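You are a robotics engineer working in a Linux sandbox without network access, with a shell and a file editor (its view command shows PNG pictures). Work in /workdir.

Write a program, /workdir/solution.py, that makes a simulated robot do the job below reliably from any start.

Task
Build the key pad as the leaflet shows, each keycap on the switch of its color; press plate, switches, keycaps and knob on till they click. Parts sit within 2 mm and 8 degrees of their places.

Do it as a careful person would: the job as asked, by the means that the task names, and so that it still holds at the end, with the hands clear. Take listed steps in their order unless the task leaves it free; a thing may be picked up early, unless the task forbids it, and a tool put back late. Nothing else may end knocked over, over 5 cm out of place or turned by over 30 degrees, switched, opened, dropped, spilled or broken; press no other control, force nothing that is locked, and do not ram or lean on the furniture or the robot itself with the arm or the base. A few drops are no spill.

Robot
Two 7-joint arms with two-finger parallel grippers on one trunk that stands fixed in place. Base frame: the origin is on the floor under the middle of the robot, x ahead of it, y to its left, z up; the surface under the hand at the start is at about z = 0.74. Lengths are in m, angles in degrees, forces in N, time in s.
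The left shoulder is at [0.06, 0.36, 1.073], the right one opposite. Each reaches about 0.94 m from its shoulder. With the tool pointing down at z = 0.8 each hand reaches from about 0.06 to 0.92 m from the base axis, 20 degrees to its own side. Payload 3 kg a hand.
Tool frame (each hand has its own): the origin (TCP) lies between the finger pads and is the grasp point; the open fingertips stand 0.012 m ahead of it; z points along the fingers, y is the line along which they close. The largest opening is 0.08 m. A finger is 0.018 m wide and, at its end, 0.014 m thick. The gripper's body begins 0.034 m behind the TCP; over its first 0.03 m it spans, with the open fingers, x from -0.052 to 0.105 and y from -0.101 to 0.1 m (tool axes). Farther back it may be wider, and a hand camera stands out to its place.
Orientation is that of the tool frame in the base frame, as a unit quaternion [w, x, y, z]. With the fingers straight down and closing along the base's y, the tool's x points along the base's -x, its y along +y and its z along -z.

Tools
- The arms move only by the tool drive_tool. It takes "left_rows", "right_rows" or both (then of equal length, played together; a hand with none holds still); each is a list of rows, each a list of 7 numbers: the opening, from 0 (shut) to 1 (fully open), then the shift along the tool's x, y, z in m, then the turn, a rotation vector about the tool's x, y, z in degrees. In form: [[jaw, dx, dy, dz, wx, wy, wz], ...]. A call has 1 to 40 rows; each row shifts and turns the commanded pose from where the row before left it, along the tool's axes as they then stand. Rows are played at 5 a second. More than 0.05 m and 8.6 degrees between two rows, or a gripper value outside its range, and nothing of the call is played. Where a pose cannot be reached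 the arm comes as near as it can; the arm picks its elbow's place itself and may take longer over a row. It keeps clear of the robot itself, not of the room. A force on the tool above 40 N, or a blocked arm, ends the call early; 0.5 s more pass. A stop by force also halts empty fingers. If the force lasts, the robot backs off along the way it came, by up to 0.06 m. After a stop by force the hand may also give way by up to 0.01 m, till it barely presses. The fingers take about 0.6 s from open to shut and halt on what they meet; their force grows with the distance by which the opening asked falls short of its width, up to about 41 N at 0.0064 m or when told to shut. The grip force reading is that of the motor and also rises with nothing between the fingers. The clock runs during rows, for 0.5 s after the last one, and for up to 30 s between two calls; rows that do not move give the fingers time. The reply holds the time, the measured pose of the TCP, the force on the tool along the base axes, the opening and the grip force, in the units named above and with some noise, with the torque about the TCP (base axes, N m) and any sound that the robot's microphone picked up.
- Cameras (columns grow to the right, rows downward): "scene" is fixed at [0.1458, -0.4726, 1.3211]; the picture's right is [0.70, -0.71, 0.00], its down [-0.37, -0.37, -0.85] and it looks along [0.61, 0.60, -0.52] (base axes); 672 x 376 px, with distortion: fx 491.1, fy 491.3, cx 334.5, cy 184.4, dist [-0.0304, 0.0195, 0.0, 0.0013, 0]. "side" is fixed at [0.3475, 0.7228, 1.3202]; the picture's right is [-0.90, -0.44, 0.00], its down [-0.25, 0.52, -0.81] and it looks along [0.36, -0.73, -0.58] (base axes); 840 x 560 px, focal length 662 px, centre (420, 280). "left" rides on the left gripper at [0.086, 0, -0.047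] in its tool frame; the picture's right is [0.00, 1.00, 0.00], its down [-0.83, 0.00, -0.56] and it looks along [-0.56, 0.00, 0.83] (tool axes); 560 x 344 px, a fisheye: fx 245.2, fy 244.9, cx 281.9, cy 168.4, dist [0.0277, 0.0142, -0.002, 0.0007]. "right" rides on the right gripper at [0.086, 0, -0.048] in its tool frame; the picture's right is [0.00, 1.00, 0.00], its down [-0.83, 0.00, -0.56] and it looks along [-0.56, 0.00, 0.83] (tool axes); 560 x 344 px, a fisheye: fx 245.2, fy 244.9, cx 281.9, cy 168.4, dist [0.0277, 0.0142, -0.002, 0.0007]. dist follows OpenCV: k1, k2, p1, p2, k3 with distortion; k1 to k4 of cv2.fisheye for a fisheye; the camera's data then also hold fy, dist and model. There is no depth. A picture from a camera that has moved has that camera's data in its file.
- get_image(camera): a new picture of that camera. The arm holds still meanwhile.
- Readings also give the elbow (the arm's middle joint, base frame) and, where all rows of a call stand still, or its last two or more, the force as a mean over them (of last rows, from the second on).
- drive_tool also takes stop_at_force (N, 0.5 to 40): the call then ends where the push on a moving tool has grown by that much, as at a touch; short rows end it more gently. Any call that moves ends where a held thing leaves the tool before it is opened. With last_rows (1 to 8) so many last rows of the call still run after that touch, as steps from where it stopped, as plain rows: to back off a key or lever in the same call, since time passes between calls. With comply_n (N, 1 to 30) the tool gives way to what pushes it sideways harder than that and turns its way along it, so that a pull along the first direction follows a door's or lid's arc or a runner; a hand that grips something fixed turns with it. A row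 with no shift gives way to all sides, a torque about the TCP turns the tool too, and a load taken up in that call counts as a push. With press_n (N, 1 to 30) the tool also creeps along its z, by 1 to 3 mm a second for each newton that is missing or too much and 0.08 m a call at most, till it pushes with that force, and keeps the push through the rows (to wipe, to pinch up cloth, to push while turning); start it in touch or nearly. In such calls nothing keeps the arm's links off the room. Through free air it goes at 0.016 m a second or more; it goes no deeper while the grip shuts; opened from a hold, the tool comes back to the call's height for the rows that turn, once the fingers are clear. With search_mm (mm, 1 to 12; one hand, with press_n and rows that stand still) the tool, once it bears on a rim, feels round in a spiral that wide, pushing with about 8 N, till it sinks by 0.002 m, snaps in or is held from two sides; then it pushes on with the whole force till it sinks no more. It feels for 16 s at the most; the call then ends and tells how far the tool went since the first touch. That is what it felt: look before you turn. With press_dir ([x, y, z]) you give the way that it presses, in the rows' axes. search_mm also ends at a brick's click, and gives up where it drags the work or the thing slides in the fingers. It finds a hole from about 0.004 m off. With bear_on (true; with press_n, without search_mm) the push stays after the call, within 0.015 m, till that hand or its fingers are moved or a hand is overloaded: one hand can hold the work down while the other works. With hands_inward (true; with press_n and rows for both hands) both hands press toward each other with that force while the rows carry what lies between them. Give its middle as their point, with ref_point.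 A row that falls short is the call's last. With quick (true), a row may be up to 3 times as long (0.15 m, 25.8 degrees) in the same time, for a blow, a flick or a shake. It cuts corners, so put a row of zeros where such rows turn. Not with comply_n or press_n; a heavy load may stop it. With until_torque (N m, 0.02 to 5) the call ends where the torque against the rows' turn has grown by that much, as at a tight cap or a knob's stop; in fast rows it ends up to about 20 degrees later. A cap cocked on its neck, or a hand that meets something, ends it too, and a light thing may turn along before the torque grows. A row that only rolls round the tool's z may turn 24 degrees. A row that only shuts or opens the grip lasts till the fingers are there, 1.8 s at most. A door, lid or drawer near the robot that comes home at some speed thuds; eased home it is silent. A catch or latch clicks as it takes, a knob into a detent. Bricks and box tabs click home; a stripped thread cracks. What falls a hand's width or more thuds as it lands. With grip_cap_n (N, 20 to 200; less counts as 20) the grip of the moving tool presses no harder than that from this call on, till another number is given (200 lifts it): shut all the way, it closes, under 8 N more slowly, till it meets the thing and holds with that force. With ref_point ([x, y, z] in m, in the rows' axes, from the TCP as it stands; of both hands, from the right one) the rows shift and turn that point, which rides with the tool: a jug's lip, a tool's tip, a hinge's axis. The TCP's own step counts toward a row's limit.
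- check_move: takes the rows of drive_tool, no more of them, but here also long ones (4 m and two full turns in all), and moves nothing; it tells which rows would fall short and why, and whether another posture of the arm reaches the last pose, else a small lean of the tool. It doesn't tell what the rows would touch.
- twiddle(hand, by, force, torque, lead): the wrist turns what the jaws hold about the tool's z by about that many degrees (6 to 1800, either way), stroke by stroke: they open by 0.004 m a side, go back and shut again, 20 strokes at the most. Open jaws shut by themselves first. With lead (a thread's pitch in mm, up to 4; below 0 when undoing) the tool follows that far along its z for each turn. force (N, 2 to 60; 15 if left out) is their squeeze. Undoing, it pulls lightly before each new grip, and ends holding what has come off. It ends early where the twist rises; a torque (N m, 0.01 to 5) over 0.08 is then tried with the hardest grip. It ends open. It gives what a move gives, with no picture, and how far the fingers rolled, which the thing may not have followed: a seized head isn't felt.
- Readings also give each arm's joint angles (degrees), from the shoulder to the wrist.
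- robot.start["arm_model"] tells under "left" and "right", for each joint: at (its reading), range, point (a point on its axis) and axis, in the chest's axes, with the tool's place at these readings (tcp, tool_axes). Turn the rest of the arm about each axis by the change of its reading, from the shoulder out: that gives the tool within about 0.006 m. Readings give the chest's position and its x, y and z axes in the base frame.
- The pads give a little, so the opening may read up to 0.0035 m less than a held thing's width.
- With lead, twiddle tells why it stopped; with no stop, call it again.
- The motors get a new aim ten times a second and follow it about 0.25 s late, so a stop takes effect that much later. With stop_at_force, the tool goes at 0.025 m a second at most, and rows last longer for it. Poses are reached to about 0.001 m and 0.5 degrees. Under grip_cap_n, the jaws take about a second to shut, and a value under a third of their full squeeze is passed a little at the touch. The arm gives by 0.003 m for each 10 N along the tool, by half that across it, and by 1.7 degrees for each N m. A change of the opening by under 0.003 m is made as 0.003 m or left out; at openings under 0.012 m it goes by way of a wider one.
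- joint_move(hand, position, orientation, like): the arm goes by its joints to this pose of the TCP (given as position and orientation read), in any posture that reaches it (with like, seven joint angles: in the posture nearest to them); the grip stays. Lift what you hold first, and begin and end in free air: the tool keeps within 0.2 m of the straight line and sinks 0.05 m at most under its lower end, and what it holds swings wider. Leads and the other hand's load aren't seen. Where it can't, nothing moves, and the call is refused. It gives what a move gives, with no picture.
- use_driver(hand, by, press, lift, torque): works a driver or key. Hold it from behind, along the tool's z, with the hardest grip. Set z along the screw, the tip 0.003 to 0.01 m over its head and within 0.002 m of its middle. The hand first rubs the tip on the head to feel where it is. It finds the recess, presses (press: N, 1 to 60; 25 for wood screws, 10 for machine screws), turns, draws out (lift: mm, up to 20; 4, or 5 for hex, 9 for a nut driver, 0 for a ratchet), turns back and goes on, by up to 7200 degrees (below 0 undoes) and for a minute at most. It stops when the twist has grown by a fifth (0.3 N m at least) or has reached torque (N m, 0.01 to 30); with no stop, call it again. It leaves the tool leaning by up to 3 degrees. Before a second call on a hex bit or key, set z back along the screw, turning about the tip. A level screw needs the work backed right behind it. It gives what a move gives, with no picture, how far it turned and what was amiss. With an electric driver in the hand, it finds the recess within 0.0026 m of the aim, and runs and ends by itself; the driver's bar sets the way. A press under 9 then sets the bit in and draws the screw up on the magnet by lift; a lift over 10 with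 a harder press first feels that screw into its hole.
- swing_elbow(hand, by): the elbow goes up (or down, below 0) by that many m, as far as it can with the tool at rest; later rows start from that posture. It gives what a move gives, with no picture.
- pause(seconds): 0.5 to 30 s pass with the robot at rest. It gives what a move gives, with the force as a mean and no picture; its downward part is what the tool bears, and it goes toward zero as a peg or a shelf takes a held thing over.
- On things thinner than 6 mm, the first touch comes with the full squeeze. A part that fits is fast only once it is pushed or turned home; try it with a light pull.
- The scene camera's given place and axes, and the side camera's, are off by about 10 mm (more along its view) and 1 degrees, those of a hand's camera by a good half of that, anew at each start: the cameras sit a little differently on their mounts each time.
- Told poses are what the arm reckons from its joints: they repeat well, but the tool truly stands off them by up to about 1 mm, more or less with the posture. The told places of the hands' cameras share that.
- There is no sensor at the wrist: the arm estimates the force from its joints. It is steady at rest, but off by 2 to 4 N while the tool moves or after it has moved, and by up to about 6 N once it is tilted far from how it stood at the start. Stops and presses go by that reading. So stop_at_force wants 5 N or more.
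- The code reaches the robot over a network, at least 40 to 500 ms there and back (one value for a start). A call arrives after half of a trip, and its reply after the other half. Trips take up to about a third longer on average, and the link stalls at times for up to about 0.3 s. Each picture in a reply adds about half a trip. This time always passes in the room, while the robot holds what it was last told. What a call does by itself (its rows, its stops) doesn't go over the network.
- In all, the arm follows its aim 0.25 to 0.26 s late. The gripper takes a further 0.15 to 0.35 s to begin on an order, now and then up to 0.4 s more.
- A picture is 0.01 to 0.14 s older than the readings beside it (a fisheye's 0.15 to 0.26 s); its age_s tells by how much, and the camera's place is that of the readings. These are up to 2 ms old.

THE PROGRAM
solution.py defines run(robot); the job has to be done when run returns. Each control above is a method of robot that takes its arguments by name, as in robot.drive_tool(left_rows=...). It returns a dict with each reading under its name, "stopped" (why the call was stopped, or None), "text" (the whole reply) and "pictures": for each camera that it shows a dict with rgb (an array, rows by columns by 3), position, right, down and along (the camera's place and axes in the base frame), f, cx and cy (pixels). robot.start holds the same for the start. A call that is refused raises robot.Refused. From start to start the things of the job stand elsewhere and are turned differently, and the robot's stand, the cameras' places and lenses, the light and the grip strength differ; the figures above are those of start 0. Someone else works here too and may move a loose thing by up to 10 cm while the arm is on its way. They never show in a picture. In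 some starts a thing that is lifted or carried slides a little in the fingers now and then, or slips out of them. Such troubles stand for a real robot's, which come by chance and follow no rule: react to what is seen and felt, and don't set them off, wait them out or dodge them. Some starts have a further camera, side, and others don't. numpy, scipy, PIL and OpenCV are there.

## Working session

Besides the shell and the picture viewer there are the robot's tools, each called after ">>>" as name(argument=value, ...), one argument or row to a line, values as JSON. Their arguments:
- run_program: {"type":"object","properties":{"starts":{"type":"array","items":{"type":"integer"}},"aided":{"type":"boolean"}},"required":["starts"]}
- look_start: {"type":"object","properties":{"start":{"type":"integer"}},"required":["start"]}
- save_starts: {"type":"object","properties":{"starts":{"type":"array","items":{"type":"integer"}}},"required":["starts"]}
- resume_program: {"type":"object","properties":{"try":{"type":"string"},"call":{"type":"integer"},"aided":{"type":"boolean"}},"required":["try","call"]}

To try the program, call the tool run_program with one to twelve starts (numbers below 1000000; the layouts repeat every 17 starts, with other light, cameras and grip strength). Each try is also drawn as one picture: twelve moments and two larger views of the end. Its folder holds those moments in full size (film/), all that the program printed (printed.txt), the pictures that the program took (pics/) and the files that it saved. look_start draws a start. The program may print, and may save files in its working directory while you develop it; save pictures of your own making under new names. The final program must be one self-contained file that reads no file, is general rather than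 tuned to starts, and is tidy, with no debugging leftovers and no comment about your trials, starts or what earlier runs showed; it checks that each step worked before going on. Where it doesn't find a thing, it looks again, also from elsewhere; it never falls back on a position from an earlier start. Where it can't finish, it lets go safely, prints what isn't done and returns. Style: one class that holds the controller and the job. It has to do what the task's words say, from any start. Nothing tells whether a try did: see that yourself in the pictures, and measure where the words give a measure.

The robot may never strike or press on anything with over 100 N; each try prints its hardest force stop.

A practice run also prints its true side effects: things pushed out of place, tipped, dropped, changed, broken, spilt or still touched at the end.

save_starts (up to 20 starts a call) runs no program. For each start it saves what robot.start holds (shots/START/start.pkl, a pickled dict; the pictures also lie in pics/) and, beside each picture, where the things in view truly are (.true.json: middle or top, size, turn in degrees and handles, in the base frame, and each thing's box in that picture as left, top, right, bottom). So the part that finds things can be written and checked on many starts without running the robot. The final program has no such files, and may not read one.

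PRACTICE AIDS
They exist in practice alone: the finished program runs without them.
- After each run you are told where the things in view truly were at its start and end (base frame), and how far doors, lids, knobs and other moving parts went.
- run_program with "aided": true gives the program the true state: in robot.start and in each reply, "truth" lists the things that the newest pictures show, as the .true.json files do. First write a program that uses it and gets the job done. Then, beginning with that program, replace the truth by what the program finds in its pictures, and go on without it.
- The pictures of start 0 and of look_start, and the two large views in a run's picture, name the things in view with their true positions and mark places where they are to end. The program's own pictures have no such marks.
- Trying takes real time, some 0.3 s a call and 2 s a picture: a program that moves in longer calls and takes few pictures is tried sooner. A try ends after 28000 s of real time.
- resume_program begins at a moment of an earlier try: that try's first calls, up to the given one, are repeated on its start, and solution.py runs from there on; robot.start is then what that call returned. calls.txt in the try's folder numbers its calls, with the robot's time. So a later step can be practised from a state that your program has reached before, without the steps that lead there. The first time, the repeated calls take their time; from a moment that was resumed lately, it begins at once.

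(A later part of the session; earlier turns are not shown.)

View /workdir/v/a.png

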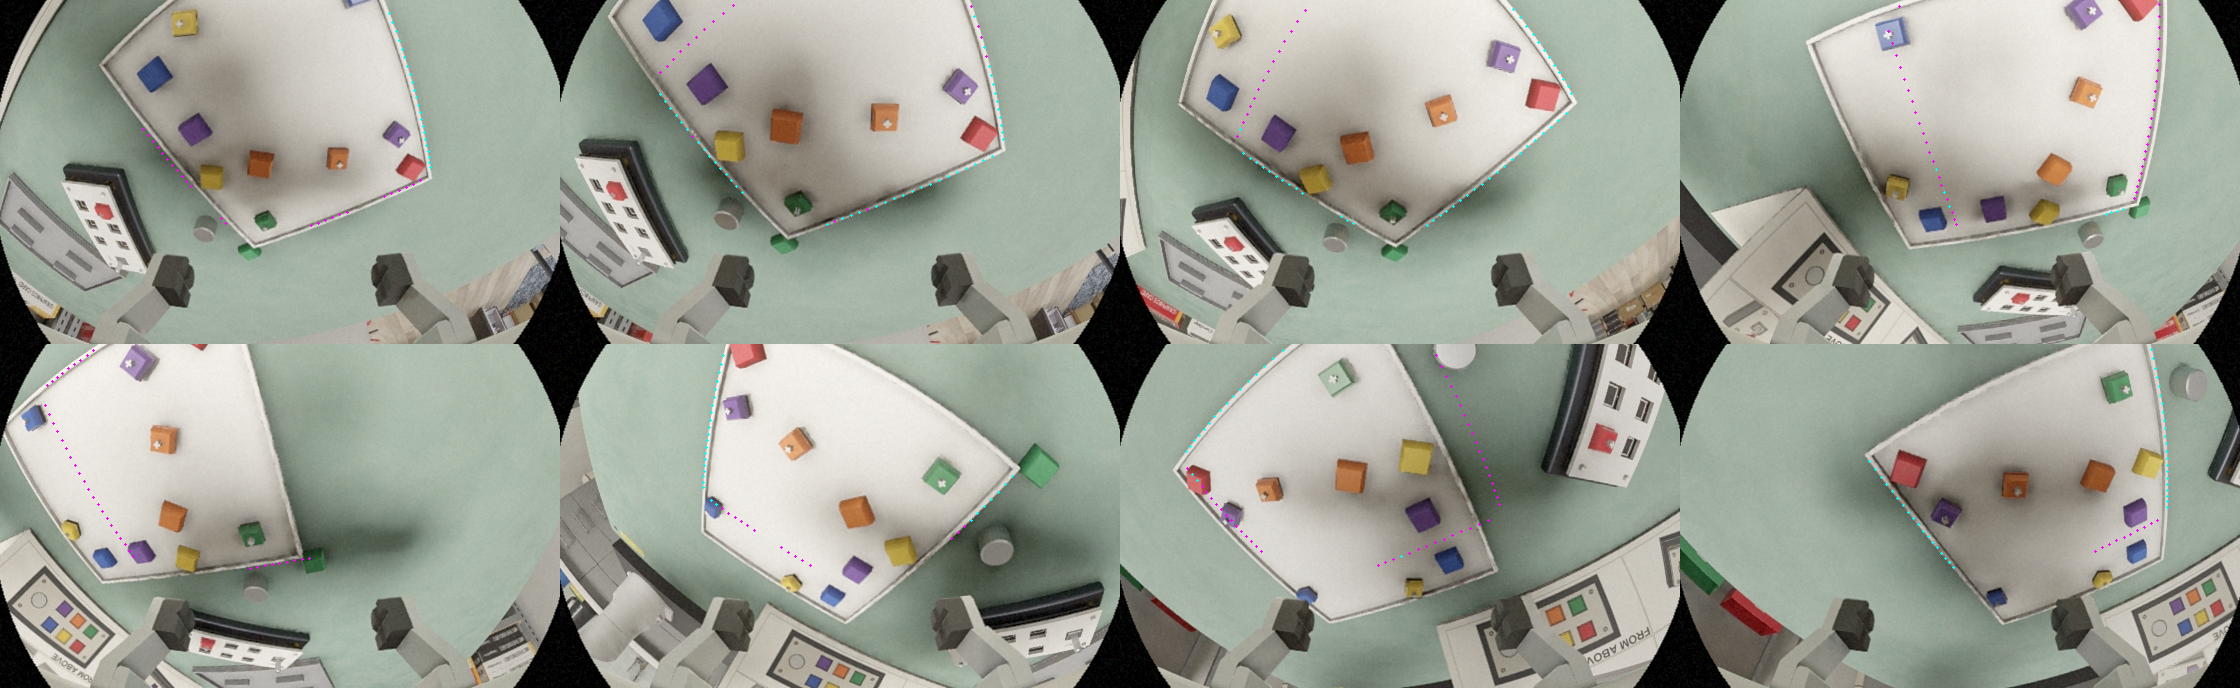

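```bash
cd /workdir && ls && wc -l src/* && cat mk.sh
```

```text
__pycache__
dev
mk.sh
pics
runs
shots
solution.py
src
start0
v
  465 src/a_geom.py
   91 src/b_search.py
  120 src/c_parts.py
  154 src/d_space.py
  138 src/e_move.py
  212 src/f_look.py
  362 src/g_grasp.py
   75 src/h_job.py
    6 src/z_run.py
 1623 total
#!/bin/bash
# mk.sh [dev files]: builds solution.py from src (+ dev files)
cd /workdir; if [ $# -gt 0 ]; then cat src/[a-y]_*.py dev/logged.py "$@" > solution.py; else cat src/[a-z]_*.py > solution.py; fi; python3 -m py_compile solution.py && wc -l solution.py
```

```bash
cd /workdir && cat src/a_geom.py
```

```text
"""Builds the key pad: circuit board, plate, six switches, six keycaps and the knob.

Lengths are in metres; angles are in degrees unless they are parts of a rotation vector.
A body's frame has z up and its origin in the middle of its underside; for the board and
the plate it lies in the top face, with x toward the knob.
"""
from copy import copy
from itertools import product
from types import SimpleNamespace as Record

import cv2
import numpy as np
from scipy.signal import fftconvolve
from scipy.spatial.transform import Rotation

MM = 1e-3
UP = np.array([0.0, 0.0, 1.0])
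TOOL_DOWN = np.diag([-1.0, 1.0, -1.0])

# The kit.
KEYS = np.array([[x, y, 0] for y in (15, -15) for x in (-39, -13, 13)]) * MM
SHAFT = np.array([46, 0, 0]) * MM
POSTS = np.array([[x, y, 0] for x in (-59, 59) for y in (-22, 22)]) * MM
# Stacked tapers: (width at the foot, width at the top, z of the foot, z of the top), in mm.
TAPERS = {"switch": [(15.6, 15.6, 5.0, 6.0), (14.8, 12.4, 6.0, 11.0)],
          "keycap": [(18.0, 18.0, 0.0, 5.0), (18.0, 14.5, 5.0, 9.9)]}
# The switch's black housing and its white stem, likewise.
HOUSING, STEM = (12.6, 13.8, 0.0, 5.0), (4.4, 4.4, 11.0, 15.0)
HEART = {"switch": 8 * MM, "keycap": 5 * MM, "knob": 8.2 * MM}
# The colours: lowest hue, highest hue, least saturation.
HUES = {"red": (-25, 11, 0.22), "orange": (11, 35, 0.31), "yellow": (35, 75, 0.31), "green": (100, 165, 0.28),
        "blue": (200, 248, 0.18), "purple": (248, 315, 0.14)}
# In mm: the base's length, width, height and fillet; the width and height of the brass on its posts,
# bare and with the board on; the knob's top radius, height and side radius; a tray's size.
BASE_SHAPE = (146.0, 73.9, 14.5, 5.7)
FLANGE, COLLAR = (11.3, 17.8), (8.0, 20.0)
KNOB_SHAPE = (10.3, 16.0, 10.4)
TRAY_SHAPE = (209.2, 179.2, 9.2)
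TABLE = 0.74
LEAFLET_LEAN = np.radians(30)

# Where to look for things: the middle of the table, the span round it and the step.
ROOM = (np.array([0.68, 0, TABLE]), (0.36, 0.6), 3 * MM)
LEVELS = {"leaflet": 0, "base": 0, "board": 15 * MM, "plate": 19 * MM}

# For each kind of part, in mm: its width between the fingers; the z of its widest place; how far
# beyond that the fingertips may go when it is to be fitted; the z of its seat over the base's
# underside; how high over the seat it is clear of it; and how high over it it has found its way in.
FITS = {kind: Record(width=width * MM, waist=waist * MM, depths=np.array(depths) * MM, seat=seat * MM,
                     clear=clear * MM, caught=caught * MM)
        for kind, width, waist, depths, seat, clear, caught in (
            ("board", 58, -1, (3.6, 2.6, 1.6, -0.7), 20, 15, 1.7),
            ("plate", 58, -1.5, (4.5, 3.5, 2.5, -0.5), 25, 11, 3.2),
            ("switch", 15.6, 5.5, (-1.3,), 20, 7.5, 2.9),
            ("keycap", 18, 3.5, (1.4,), 31.6, 7, 2.6),
            ("knob", 20.8, 8, (2.0, 0.0, -3.0), 29, 14.5, 11.0))}

# The robot: fingertips beyond the TCP, widest opening, longest span from shoulder to wrist.
TIP = 12.3 * MM
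OPENING = 0.08
PINCH = 16 * MM
SQUEEZE = 4.5 * MM
STRETCH = 0.702
LEANS = (-22, 42)
ROLL = 12
PARK = np.array([0.45, 0.45, 1.1])
# The most steps that are spent on one part.
PATIENCE = 30


# ---------------------------------------------------------------------------- geometry

def rot(axis, degrees):
    return Rotation.from_euler(axis, degrees, degrees=True).as_matrix()


def turn(vector):
    return Rotation.from_rotvec(vector).as_matrix()


def turn_of(matrix):
    return Rotation.from_matrix(matrix).as_rotvec()


def yaw_of(matrix):
    return heading(matrix[:, 0])


def heading(way):
    return np.degrees(np.arctan2(way[1], way[0]))


def tilt_of(matrix):
    return np.degrees(np.arccos(np.clip(matrix[2, 2], -1, 1)))


def wrap(degrees, period=360):
    return (degrees + period / 2) % period - period / 2


def norm(v):
    return np.linalg.norm(v, axis=-1)


def unit(v):
    return v / (norm(v)[..., None] + 1e-12)


def body(kind, p, R=np.eye(3), colour=None):
    """A thing with a pose. Its load is what is fixed to it, given in its frame."""
    return Record(kind=kind, p=np.array(p, float), R=np.array(R, float), colour=colour, score=0.0, edges=0, load=[],
                  name=f"{colour} {kind}" if colour else kind)


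def placed(thing, frame):
    """A copy of a body that is given in a frame, in the axes that the frame is given in."""
    return body(thing.kind, frame.p + frame.R @ thing.p, frame.R @ thing.R, thing.colour)


def relative(thing, frame):
    """A copy of a body, given in a frame."""
    return body(thing.kind, (thing.p - frame.p) @ frame.R, frame.R.T @ thing.R, thing.colour)


def raised(pose, height):
    return body(pose.kind, pose.p + height * UP, pose.R, pose.colour)


def with_load(thing):
    return [thing] + [placed(part, thing) for part in thing.load]


def slab(x, y, z0, z1, at=(0, 0)):
    return (at[0] - x, at[1] - y, z0), (at[0] + x, at[1] + y, z1)


# The boxes (mm) that a body fills.
BULK = {"table": [slab(1500, 1500, -100, 0)],
        "tray": [slab(104.6, 89.6, 0, 4)] + [slab(2.3, 89.6, 0, 9.2, (s * 102.3, 0)) for s in (-1, 1)]
                + [slab(104.6, 2.3, 0, 9.2, (0, s * 87.3)) for s in (-1, 1)],
        "ribs": [slab(22.5, 3, 0, 13, at) for at in product((-48, 48), (-50, -29.5, 29.5, 50))],
        "base": [slab(73, 37, 0, 14.5)] + [slab(3, 3, 14.5, 29, post / MM) for post in POSTS],
        "board": [slab(66, 29, -2, 0), slab(7, 7, 0, 7, SHAFT / MM), slab(3, 3, 7, 21, SHAFT / MM)],
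        "plate": [slab(66, 29, -3, 0)],
        "switch": [slab(7.8, 7.8, 0, 11), slab(2.2, 2.2, 11, 15)],
        "keycap": [slab(9, 9, 0, 9.9)],
        "knob": [slab(10.2, 10.2, 0, 16.5)]}


def box(frame, low, high):
    """A box given by two corners (mm) in a frame: its middle, its axes and its half sizes."""
    low, high = np.array(low) * MM, np.array(high) * MM
    return frame.p + frame.R @ ((low + high) / 2), frame.R, np.abs(high - low) / 2


def boxes_of(*things):
    boxes = []
    for thing in things:
        if thing.kind == "leaflet":
            sheet = body("sheet", thing.p, thing.R @ turn([-LEAFLET_LEAN, 0, 0]))
            boxes += [box(sheet, (-215, -4, 0), (215, 10, 300)), box(sheet, (-215, 0, 0), (215, 110, 200))]
        else:
            boxes += [box(thing, *corners) for corners in BULK[thing.kind]]
    return boxes


def stack(boxes):
    return tuple(np.array(column) for column in zip(*boxes))


def hidden(eye, points, boxes):
    """Which points the boxes hide from the eye; a box that is only grazed hides nothing."""
    if not boxes:
        return np.zeros(len(points), bool)
    middles, R, half = stack(boxes)
    half = half - 0.5 * MM
    start, way = ((eye - middles)[:, None] @ R), (points - eye) @ R + 1e-12
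    a, b = (-half[:, None] - start) / way, (half[:, None] - start) / way
    enter, leave = np.minimum(a, b).max(2), np.maximum(a, b).min(2)
    return ((enter < leave) & (enter < 1 - MM / norm(points - eye)) & (leave > 0)).any(0)


def blinds(tool, opening):
    """The boxes of the gripper that stand in its camera's view."""
    g = opening / 2 / MM
    return [box(tool, *slab(33, 102, -100, -33))] + [
        box(tool, (-w, s * (g + a), z0), (w, s * (g + b), z1)) for s in (-1, 1)
        for w, a, b, z0, z1 in ((10.5, 0, 15.5, -8.5, 13.5), (12.5, 5.5, 32, -40, -6))]


# ---------------------------------------------------------------------------- cameras

def make_view(picture):
    """A picture with its camera; 'light' is the picture in linear brightness."""
    u, _, vt = np.linalg.svd(np.array([picture["right"], picture["down"], picture["along"]], float).T)
    rgb = np.asarray(picture["rgb"], np.float32) / 255
    view = Record(told_p=np.array(picture["position"], float), told_R=u @ vt, rgb=rgb,
                  f=np.array([picture["f"], picture.get("fy", picture["f"])]),
                  c=np.array([picture["cx"], picture["cy"]]),
                  k=np.array(picture.get("dist", np.zeros(5)), float),
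                  fisheye=picture.get("model") == "fisheye",
                  light=cv2.GaussianBlur(rgb ** 2.2, (0, 0), 0.6), blocks=[], features={})
    set_mount(view, np.zeros(6))
    return view


def set_mount(view, mount):
    """Corrects the camera's told place by a shift and a turn in its own axes."""
    view.p = view.told_p + view.told_R @ mount[:3]
    view.R = view.told_R @ turn(mount[3:])


def project(view, points):
    q = (np.asarray(points) - view.p) @ view.R
    k = view.k
    if view.fisheye:
        r = np.hypot(q[..., 0], q[..., 1]) + 1e-12
        t = np.arctan2(r, q[..., 2])
        s = t * t
        flat = q[..., :2] * (t * (1 + s * (k[0] + s * (k[1] + s * (k[2] + s * k[3])))) / r)[..., None]
    else:
        depth = np.maximum(q[..., 2], 1e-3)
        x, y = np.clip(q[..., 0] / depth, -2, 2), np.clip(q[..., 1] / depth, -2, 2)
        s = x * x + y * y
        g = np.maximum(1 + s * (k[0] + s * (k[1] + s * k[4])), 0.8)
        flat = np.stack([x * g + 2 * k[2] * x * y + k[3] * (s + 2 * x * x),
                         y * g + k[2] * (s + 2 * y * y) + 2 * k[3] * x * y], -1)
    return flat * view.f + view.c


def in_picture(view, uv, margin=4):
    rows, cols = view.rgb.shape[:2]
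    ok = (uv[..., 0] > margin) & (uv[..., 0] < cols - margin) & (uv[..., 1] > margin) & (uv[..., 1] < rows - margin)
    if view.fisheye:
        ok &= norm((uv - view.c) / view.f) < 1.12 - margin / view.f[0]
    return ok


def sample(image, uv):
    """The image's values at an array of pixel positions, rows by columns by 2."""
    return cv2.remap(image, uv.astype(np.float32), None, cv2.INTER_CUBIC, borderMode=cv2.BORDER_REPLICATE)


# ---------------------------------------------------------------------------- fitting edges

def square(middle, width, depth, z, count, share=0.7):
    """Points along the sides of a level rectangle (mm), with their outward normals."""
    points, normals = [], []
    for n, a, b in (((1, 0), width, depth), ((-1, 0), width, depth), ((0, 1), depth, width), ((0, -1), depth, width)):
        along = np.linspace(-share, share, count)[:, None] * b / 2 * np.array([-n[1], n[0], 0])
        points.append(middle + (along + np.array([n[0] * a / 2, n[1] * a / 2, z])) * MM)
        normals.append(np.tile([n[0], n[1], 0.0], (count, 1)))
    return np.vstack(points), np.vstack(normals)


def ring(middle, radius, z, count):
    a = np.arange(count) * 2 * np.pi / count
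    normals = np.c_[np.cos(a), np.sin(a), 0 * a]
    return middle + (radius * normals + z * UP) * MM, normals


def join(pieces):
    return tuple(np.concatenate(column) for column in zip(*pieces))


def level_edges(points, normals, keep=slice(None)):
    """Level edges as (points, tangents, the way out of the body)."""
    return points[keep], np.cross(UP, normals)[keep], normals[keep]


def taper_corners(foot, top, z0, z1):
    signs = np.array([[1, -1], [1, 1], [-1, 1], [-1, -1]]) / 2
    return np.r_[np.c_[signs * foot, [z0] * 4], np.c_[signs * top, [z1] * 4]] * MM


def taper_outline(eye, corners, count=7):
    """The edges of a square taper that lie on its outline as seen from the eye."""
    low, high = corners[:4], corners[4:]
    sides = unit(np.cross(np.roll(low, -1, 0) - low, high - low))
    edges = []
    for i in range(4):
        j = (i + 1) % 4
        edges += [(low[i], low[j], sides[i], -UP), (high[i], high[j], sides[i], UP),
                  (low[j], high[j], sides[i], sides[j])]
    pieces = [(np.zeros((0, 3)),) * 3]
    for a, b, n1, n2 in edges:
        if (n1 @ (eye - a) > 0) != (n2 @ (eye - a) > 0) and norm(b - a) > 2.5 * MM:
            steps = np.linspace(0.15, 0.85, count) if norm(b - a) > 9 * MM else np.linspace(0.3, 0.7, 3)
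            points = a + steps[:, None] * (b - a)
            pieces.append((points, np.tile(unit(b - a), (len(steps), 1)), np.tile(n1 + n2, (len(steps), 1))))
    return join(pieces)


def edges_of(thing, view):
    """The edges of a body that a view shows well, by cue: {cue: (points, tangents, ways out)}."""
    eye = (view.p - thing.p) @ thing.R

    def away(points, normals):
        return ((eye - points) * normals).sum(1) < 0

    if thing.kind == "plate":
        filled = [part.p for part in thing.load if part.kind != "board"]
        holes = [square(middle, size, size, 0, 4, 0.6) for middle, size in zip([*KEYS, SHAFT], [14.3] * 6 + [14.7])
                 if all(norm((middle - p)[:2]) > 5 * MM for p in filled)]
        points, normals = join([square(0 * UP, 132, 58, 0, 20, 0.9)] + [(p, -n) for p, n in holes])
        return {"any": level_edges(points, normals, away(points, normals))}
    if thing.kind == "board":
        middles = KEYS * [0.996, 0.994, 0] - [0.15 * MM, 0, 0]
        return {"line": level_edges(*join([square(k, 11.93, 11.93, 0.4, 4, 0.6) for k in middles]))}
    if thing.kind == "base":
        length, width, height, fillet = BASE_SHAPE
        brass, level = COLLAR if thing.load else FLANGE
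        points, normals = square(0 * UP, length - 2 * fillet, width - 2 * fillet, height - fillet, 24, 0.85)
        beyond = away(points, normals)
        graze = np.cross(np.cross(UP, normals), points - eye)
        points = points + unit(graze) * np.sign((graze * normals).sum(1))[:, None] * fillet * MM
        rings, out = join([ring(post, brass / 2, level, 20) for post in POSTS])
        behind = (unit((rings - eye) * [1, 1, 0]) * out).sum(1) > 0.6
        return {"dark": level_edges(points, normals, beyond),
                "brass": level_edges(rings, out, ~behind)}
    if thing.kind == "tray":
        points, normals = square(0 * UP, *TRAY_SHAPE, 24, 0.88)
        return {"grey": level_edges(points, normals, away(points, normals))}
    if thing.kind == "leaflet":
        points, normals = square(np.array([0, 148.5, 0]) * MM, 420, 297, 0, 40, 0.96)
        sheet = turn([np.pi / 2 - LEAFLET_LEAN, 0, 0]).T
        return {"grey": tuple(column @ sheet for column in level_edges(points, normals, points[:, 1] < 0.1))}
    if thing.kind == "knob":
        radius, height, side = KNOB_SHAPE
        rim = level_edges(*ring(0 * UP, radius, height if eye[2] > HEART["knob"] else 0.5, 40))
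        pieces, reach = [tuple(column[away(rim[0], rim[2])] for column in rim)], np.hypot(*eye[:2])
        if reach > 2 * side * MM:
            for sign in (-1, 1):
                a = np.arctan2(eye[1], eye[0]) + sign * np.arccos(side * MM / reach)
                out = np.tile([np.cos(a), np.sin(a), 0], (6, 1))
                pieces.append(((out * side + np.outer(np.linspace(4, 14, 6), UP)) * MM, np.tile(UP, (6, 1)), out))
        return {"any": join(pieces)}
    tapers = [taper_corners(*taper) for taper in TAPERS[thing.kind]]
    hulls = [cv2.convexHull(project(view, corners @ thing.R.T + thing.p).astype(np.float32)) for corners in tapers]
    pieces, frame = [], body("frame", 0 * UP)
    for corners, other in zip(tapers, hulls[::-1]):
        edges = taper_outline(eye, corners)
        uv = project(view, edges[0] @ thing.R.T + thing.p)
        keep = np.array([cv2.pointPolygonTest(other, (float(u), float(v)), True) < 0.1 for u, v in uv], bool)
        if thing.kind == "switch":
            keep &= ~hidden(eye, edges[0], [box(frame, *slab(3.7, 3.7, 10, 16.5)), box(frame, *slab(7.6, 7.6, -1, 5))])
        pieces.append(tuple(column[keep] for column in edges))
    return {"colour": join(pieces)}


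def painted(view, colour):
    """The saturation of those pixels that have the hue of a colour."""
    if colour not in view.features:
        hue, vivid, value = cv2.split(cv2.cvtColor(cv2.GaussianBlur(view.rgb, (0, 0), 0.7), cv2.COLOR_RGB2HSV))
        low, high, _ = HUES[colour]
        view.features[colour] = ((hue - low) % 360 < high - low) * np.maximum(vivid - 0.012 / (value + 1e-3), 0)
    return view.features[colour]


def inner_colour(thing, view):
    """The colour that a switch or keycap has in a view, as a unit vector."""
    z = TAPERS[thing.kind][-1][3]
    points = np.vstack([ring(0 * UP, 5, z, 12)[0], ring(0 * UP, 6, z - 4, 12)[0]])
    uv = project(view, points @ thing.R.T + thing.p)[None]
    weights = np.maximum(sample(painted(view, thing.colour), uv)[0], 0.01) ** 2
    return unit(weights @ unit(np.maximum(sample(view.light, uv)[0], 1e-5)))


def find_edges(view, uv, normals, cue, reach, colour=None):
    """Searches along each normal for the edge; gives its offset (px) and how clear it is (0 to 1)."""
    steps = np.arange(-reach - 2.5, reach + 2.51, 0.25)
    across = np.c_[-normals[:, 1], normals[:, 0]][:, None]
    line = uv[:, None] + steps[None, :, None] * normals[:, None]
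    light = np.maximum(sum(sample(view.light, line + o * across) for o in (-0.9, 0, 0.9)) / 3, 0)
    if cue == "colour" and reach <= 2:
        value = np.einsum("nsc,nc->ns", light, unit(light[:, 2:9].mean(1) - light[:, -9:-2].mean(1)))
    elif cue in ("colour", "brass"):
        light = np.sqrt(light)
        colour = unit(np.sqrt([1.0, 0.45, 0.06] if cue == "brass" else colour))
        outside = unit(light[:, -5:].mean(1) + 0.05)
        apart = colour - outside * (outside @ colour)[:, None]
        value = np.einsum("nsc,nc->ns", light, apart / np.maximum(norm(apart), 0.15)[:, None])
    elif cue == "grey":
        value = light[..., 0] - light[..., 1] * (light[:, -5:, 0].sum(1) / (light[:, -5:, 1].sum(1) + 1e-6))[:, None]
        if reach > 2:
            value *= light[..., 1].mean(1, keepdims=True) / (light[..., 1] + 0.01)
    else:
        value = light.mean(2)
    if cue == "line":
        strength = value[:, 10:-10] - (value[:, :-20] + value[:, 20:]) / 2
    else:
        strength = (value[:, :-8] - value[:, 8:])[:, 6:-6]
        strength = {"dark": -strength, "any": np.abs(strength)}.get(cue, strength)
    offsets, rows = steps[10:-10], np.arange(len(uv))
    best = np.clip((strength * (1 - 0.4 * (offsets / reach) ** 2)).argmax(1), 1, len(offsets) - 2)
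    for _ in range(3):
        best = np.clip(best + (strength[rows, best + 1] > strength[rows, best]).astype(int)
                       - (strength[rows, best - 1] > strength[rows, best]), 1, len(offsets) - 2)
    a, b, c = (strength[rows, best + d] for d in (-1, 0, 1))
    shift = np.clip(0.5 * (a - c) / np.minimum(a - 2 * b + c, -1e-9), -1, 1)
    level = light.mean(2)[rows, best + 10]
    clear = np.clip(b / ({"any": 0.12, "grey": 0.1, "colour": 0.2, "brass": 0.2}.get(cue, 0.3) * level + 0.003) - 0.15, 0, 1)
    return offsets[best] + 0.25 * shift, clear * (b >= np.maximum(a, c))


def observe(thing, view, reach, others=()):
    """Matches the edges of a body and of what lies on it in a view: (points of the body, normals, pixels, weights)."""
    pieces = [(np.zeros((0, 3)), np.zeros((0, 2)), np.zeros((0, 2)), np.zeros(0))]
    parts = with_load(thing)
    for part in [thing] + [part for part in parts[1:] if part.kind in TAPERS or thing.kind == "base"]:
        blocks = view.blocks + boxes_of(*(other for other in [*parts, *others] if other is not part))
        for cue, (points, tangents, ways) in edges_of(part, view).items():
            world = points @ part.R.T + part.p
            uv = project(view, world)
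            keep = in_picture(view, uv) & ~hidden(view.p, world, blocks)
            if not keep.any():
                continue
            world, uv = world[keep], uv[keep]
            tangents = project(view, world + tangents[keep] @ part.R.T * 1e-4) - uv
            normals = unit(np.c_[tangents[:, 1], -tangents[:, 0]])
            normals *= np.sign(((project(view, world + ways[keep] @ part.R.T * 1e-4) - uv) * normals).sum(1))[:, None]
            colour = inner_colour(part, view) if cue == "colour" else None
            offsets, clear = find_edges(view, uv, normals, cue, reach, colour)
            pieces.append(((world - thing.p) @ thing.R, normals, uv + offsets[:, None] * normals, clear))
    return join(pieces)


def fit(things, views, slack, others=(), reaches=(5, 3, 2, 1.5), mount=None):
    """Moves bodies until their edges lie on those in the views.

    slack says how far the first poses may be off: x, y, z in mm, then degrees about these
    axes. The others may hide edges. A mount that is given is refined along with the poses.
    Each body gets a score: the share of its visible edges that were found where they belong.
    """
    own = np.r_[np.array(slack[:3]) * MM, np.radians(slack[3:])]
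    sigma = np.r_[np.tile(own, len(things)), np.r_[[8 * MM] * 3, [0.015] * 3] * (mount is not None)] + 1e-7
    total = np.r_[np.zeros(6 * len(things)), np.zeros(6) if mount is None else mount]
    for reach in reaches:
        matches = [(i, view, observe(thing, view, reach, others)) for i, thing in enumerate(things) for view in views]
        for _ in range(4):
            hessian, slope = np.diag(sigma ** -2), total / sigma ** 2
            found, seen = np.zeros(len(things)), np.zeros(len(things))
            for i, view, (points, normals, pixels, clear) in matches:
                arms = points @ things[i].R.T
                world = arms + things[i].p
                uv, *near = project(view, world + 1e-5 * np.eye(4, 3, -1)[:, None])
                error = ((uv - pixels) * normals).sum(1)
                pull = ((near - uv) * normals).sum(2).T * 1e5
                rows = np.zeros((len(error), len(total)))
                rows[:, 6 * i:6 * i + 6] = np.c_[pull, np.cross(arms, pull)]
                rows[:, -6:] = -np.c_[pull @ view.told_R, np.cross(world - view.p, pull) @ view.R]
                weight = clear / (1 + (error / (0.3 * reach)) ** 2) / (0.35 * reach) ** 2
                hessian += rows.T @ (rows * weight[:, None])
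                slope += rows.T @ (weight * error)
                found[i] += ((np.abs(error) < 0.8) & (clear > 0.2)).sum()
                seen[i] += len(error)
            step = -sigma * np.linalg.solve(hessian * np.outer(sigma, sigma), slope * sigma)
            total += step
            for i, (thing, change) in enumerate(zip(things, step[:-6].reshape(-1, 6))):
                thing.p, thing.R = thing.p + change[:3], turn(change[3:]) @ thing.R
                thing.score, thing.edges = found[i] / max(seen[i], 8), int(found[i])
            if mount is not None:
                mount[:] = total[-6:]
                for view in views:
                    set_mount(view, mount)
```

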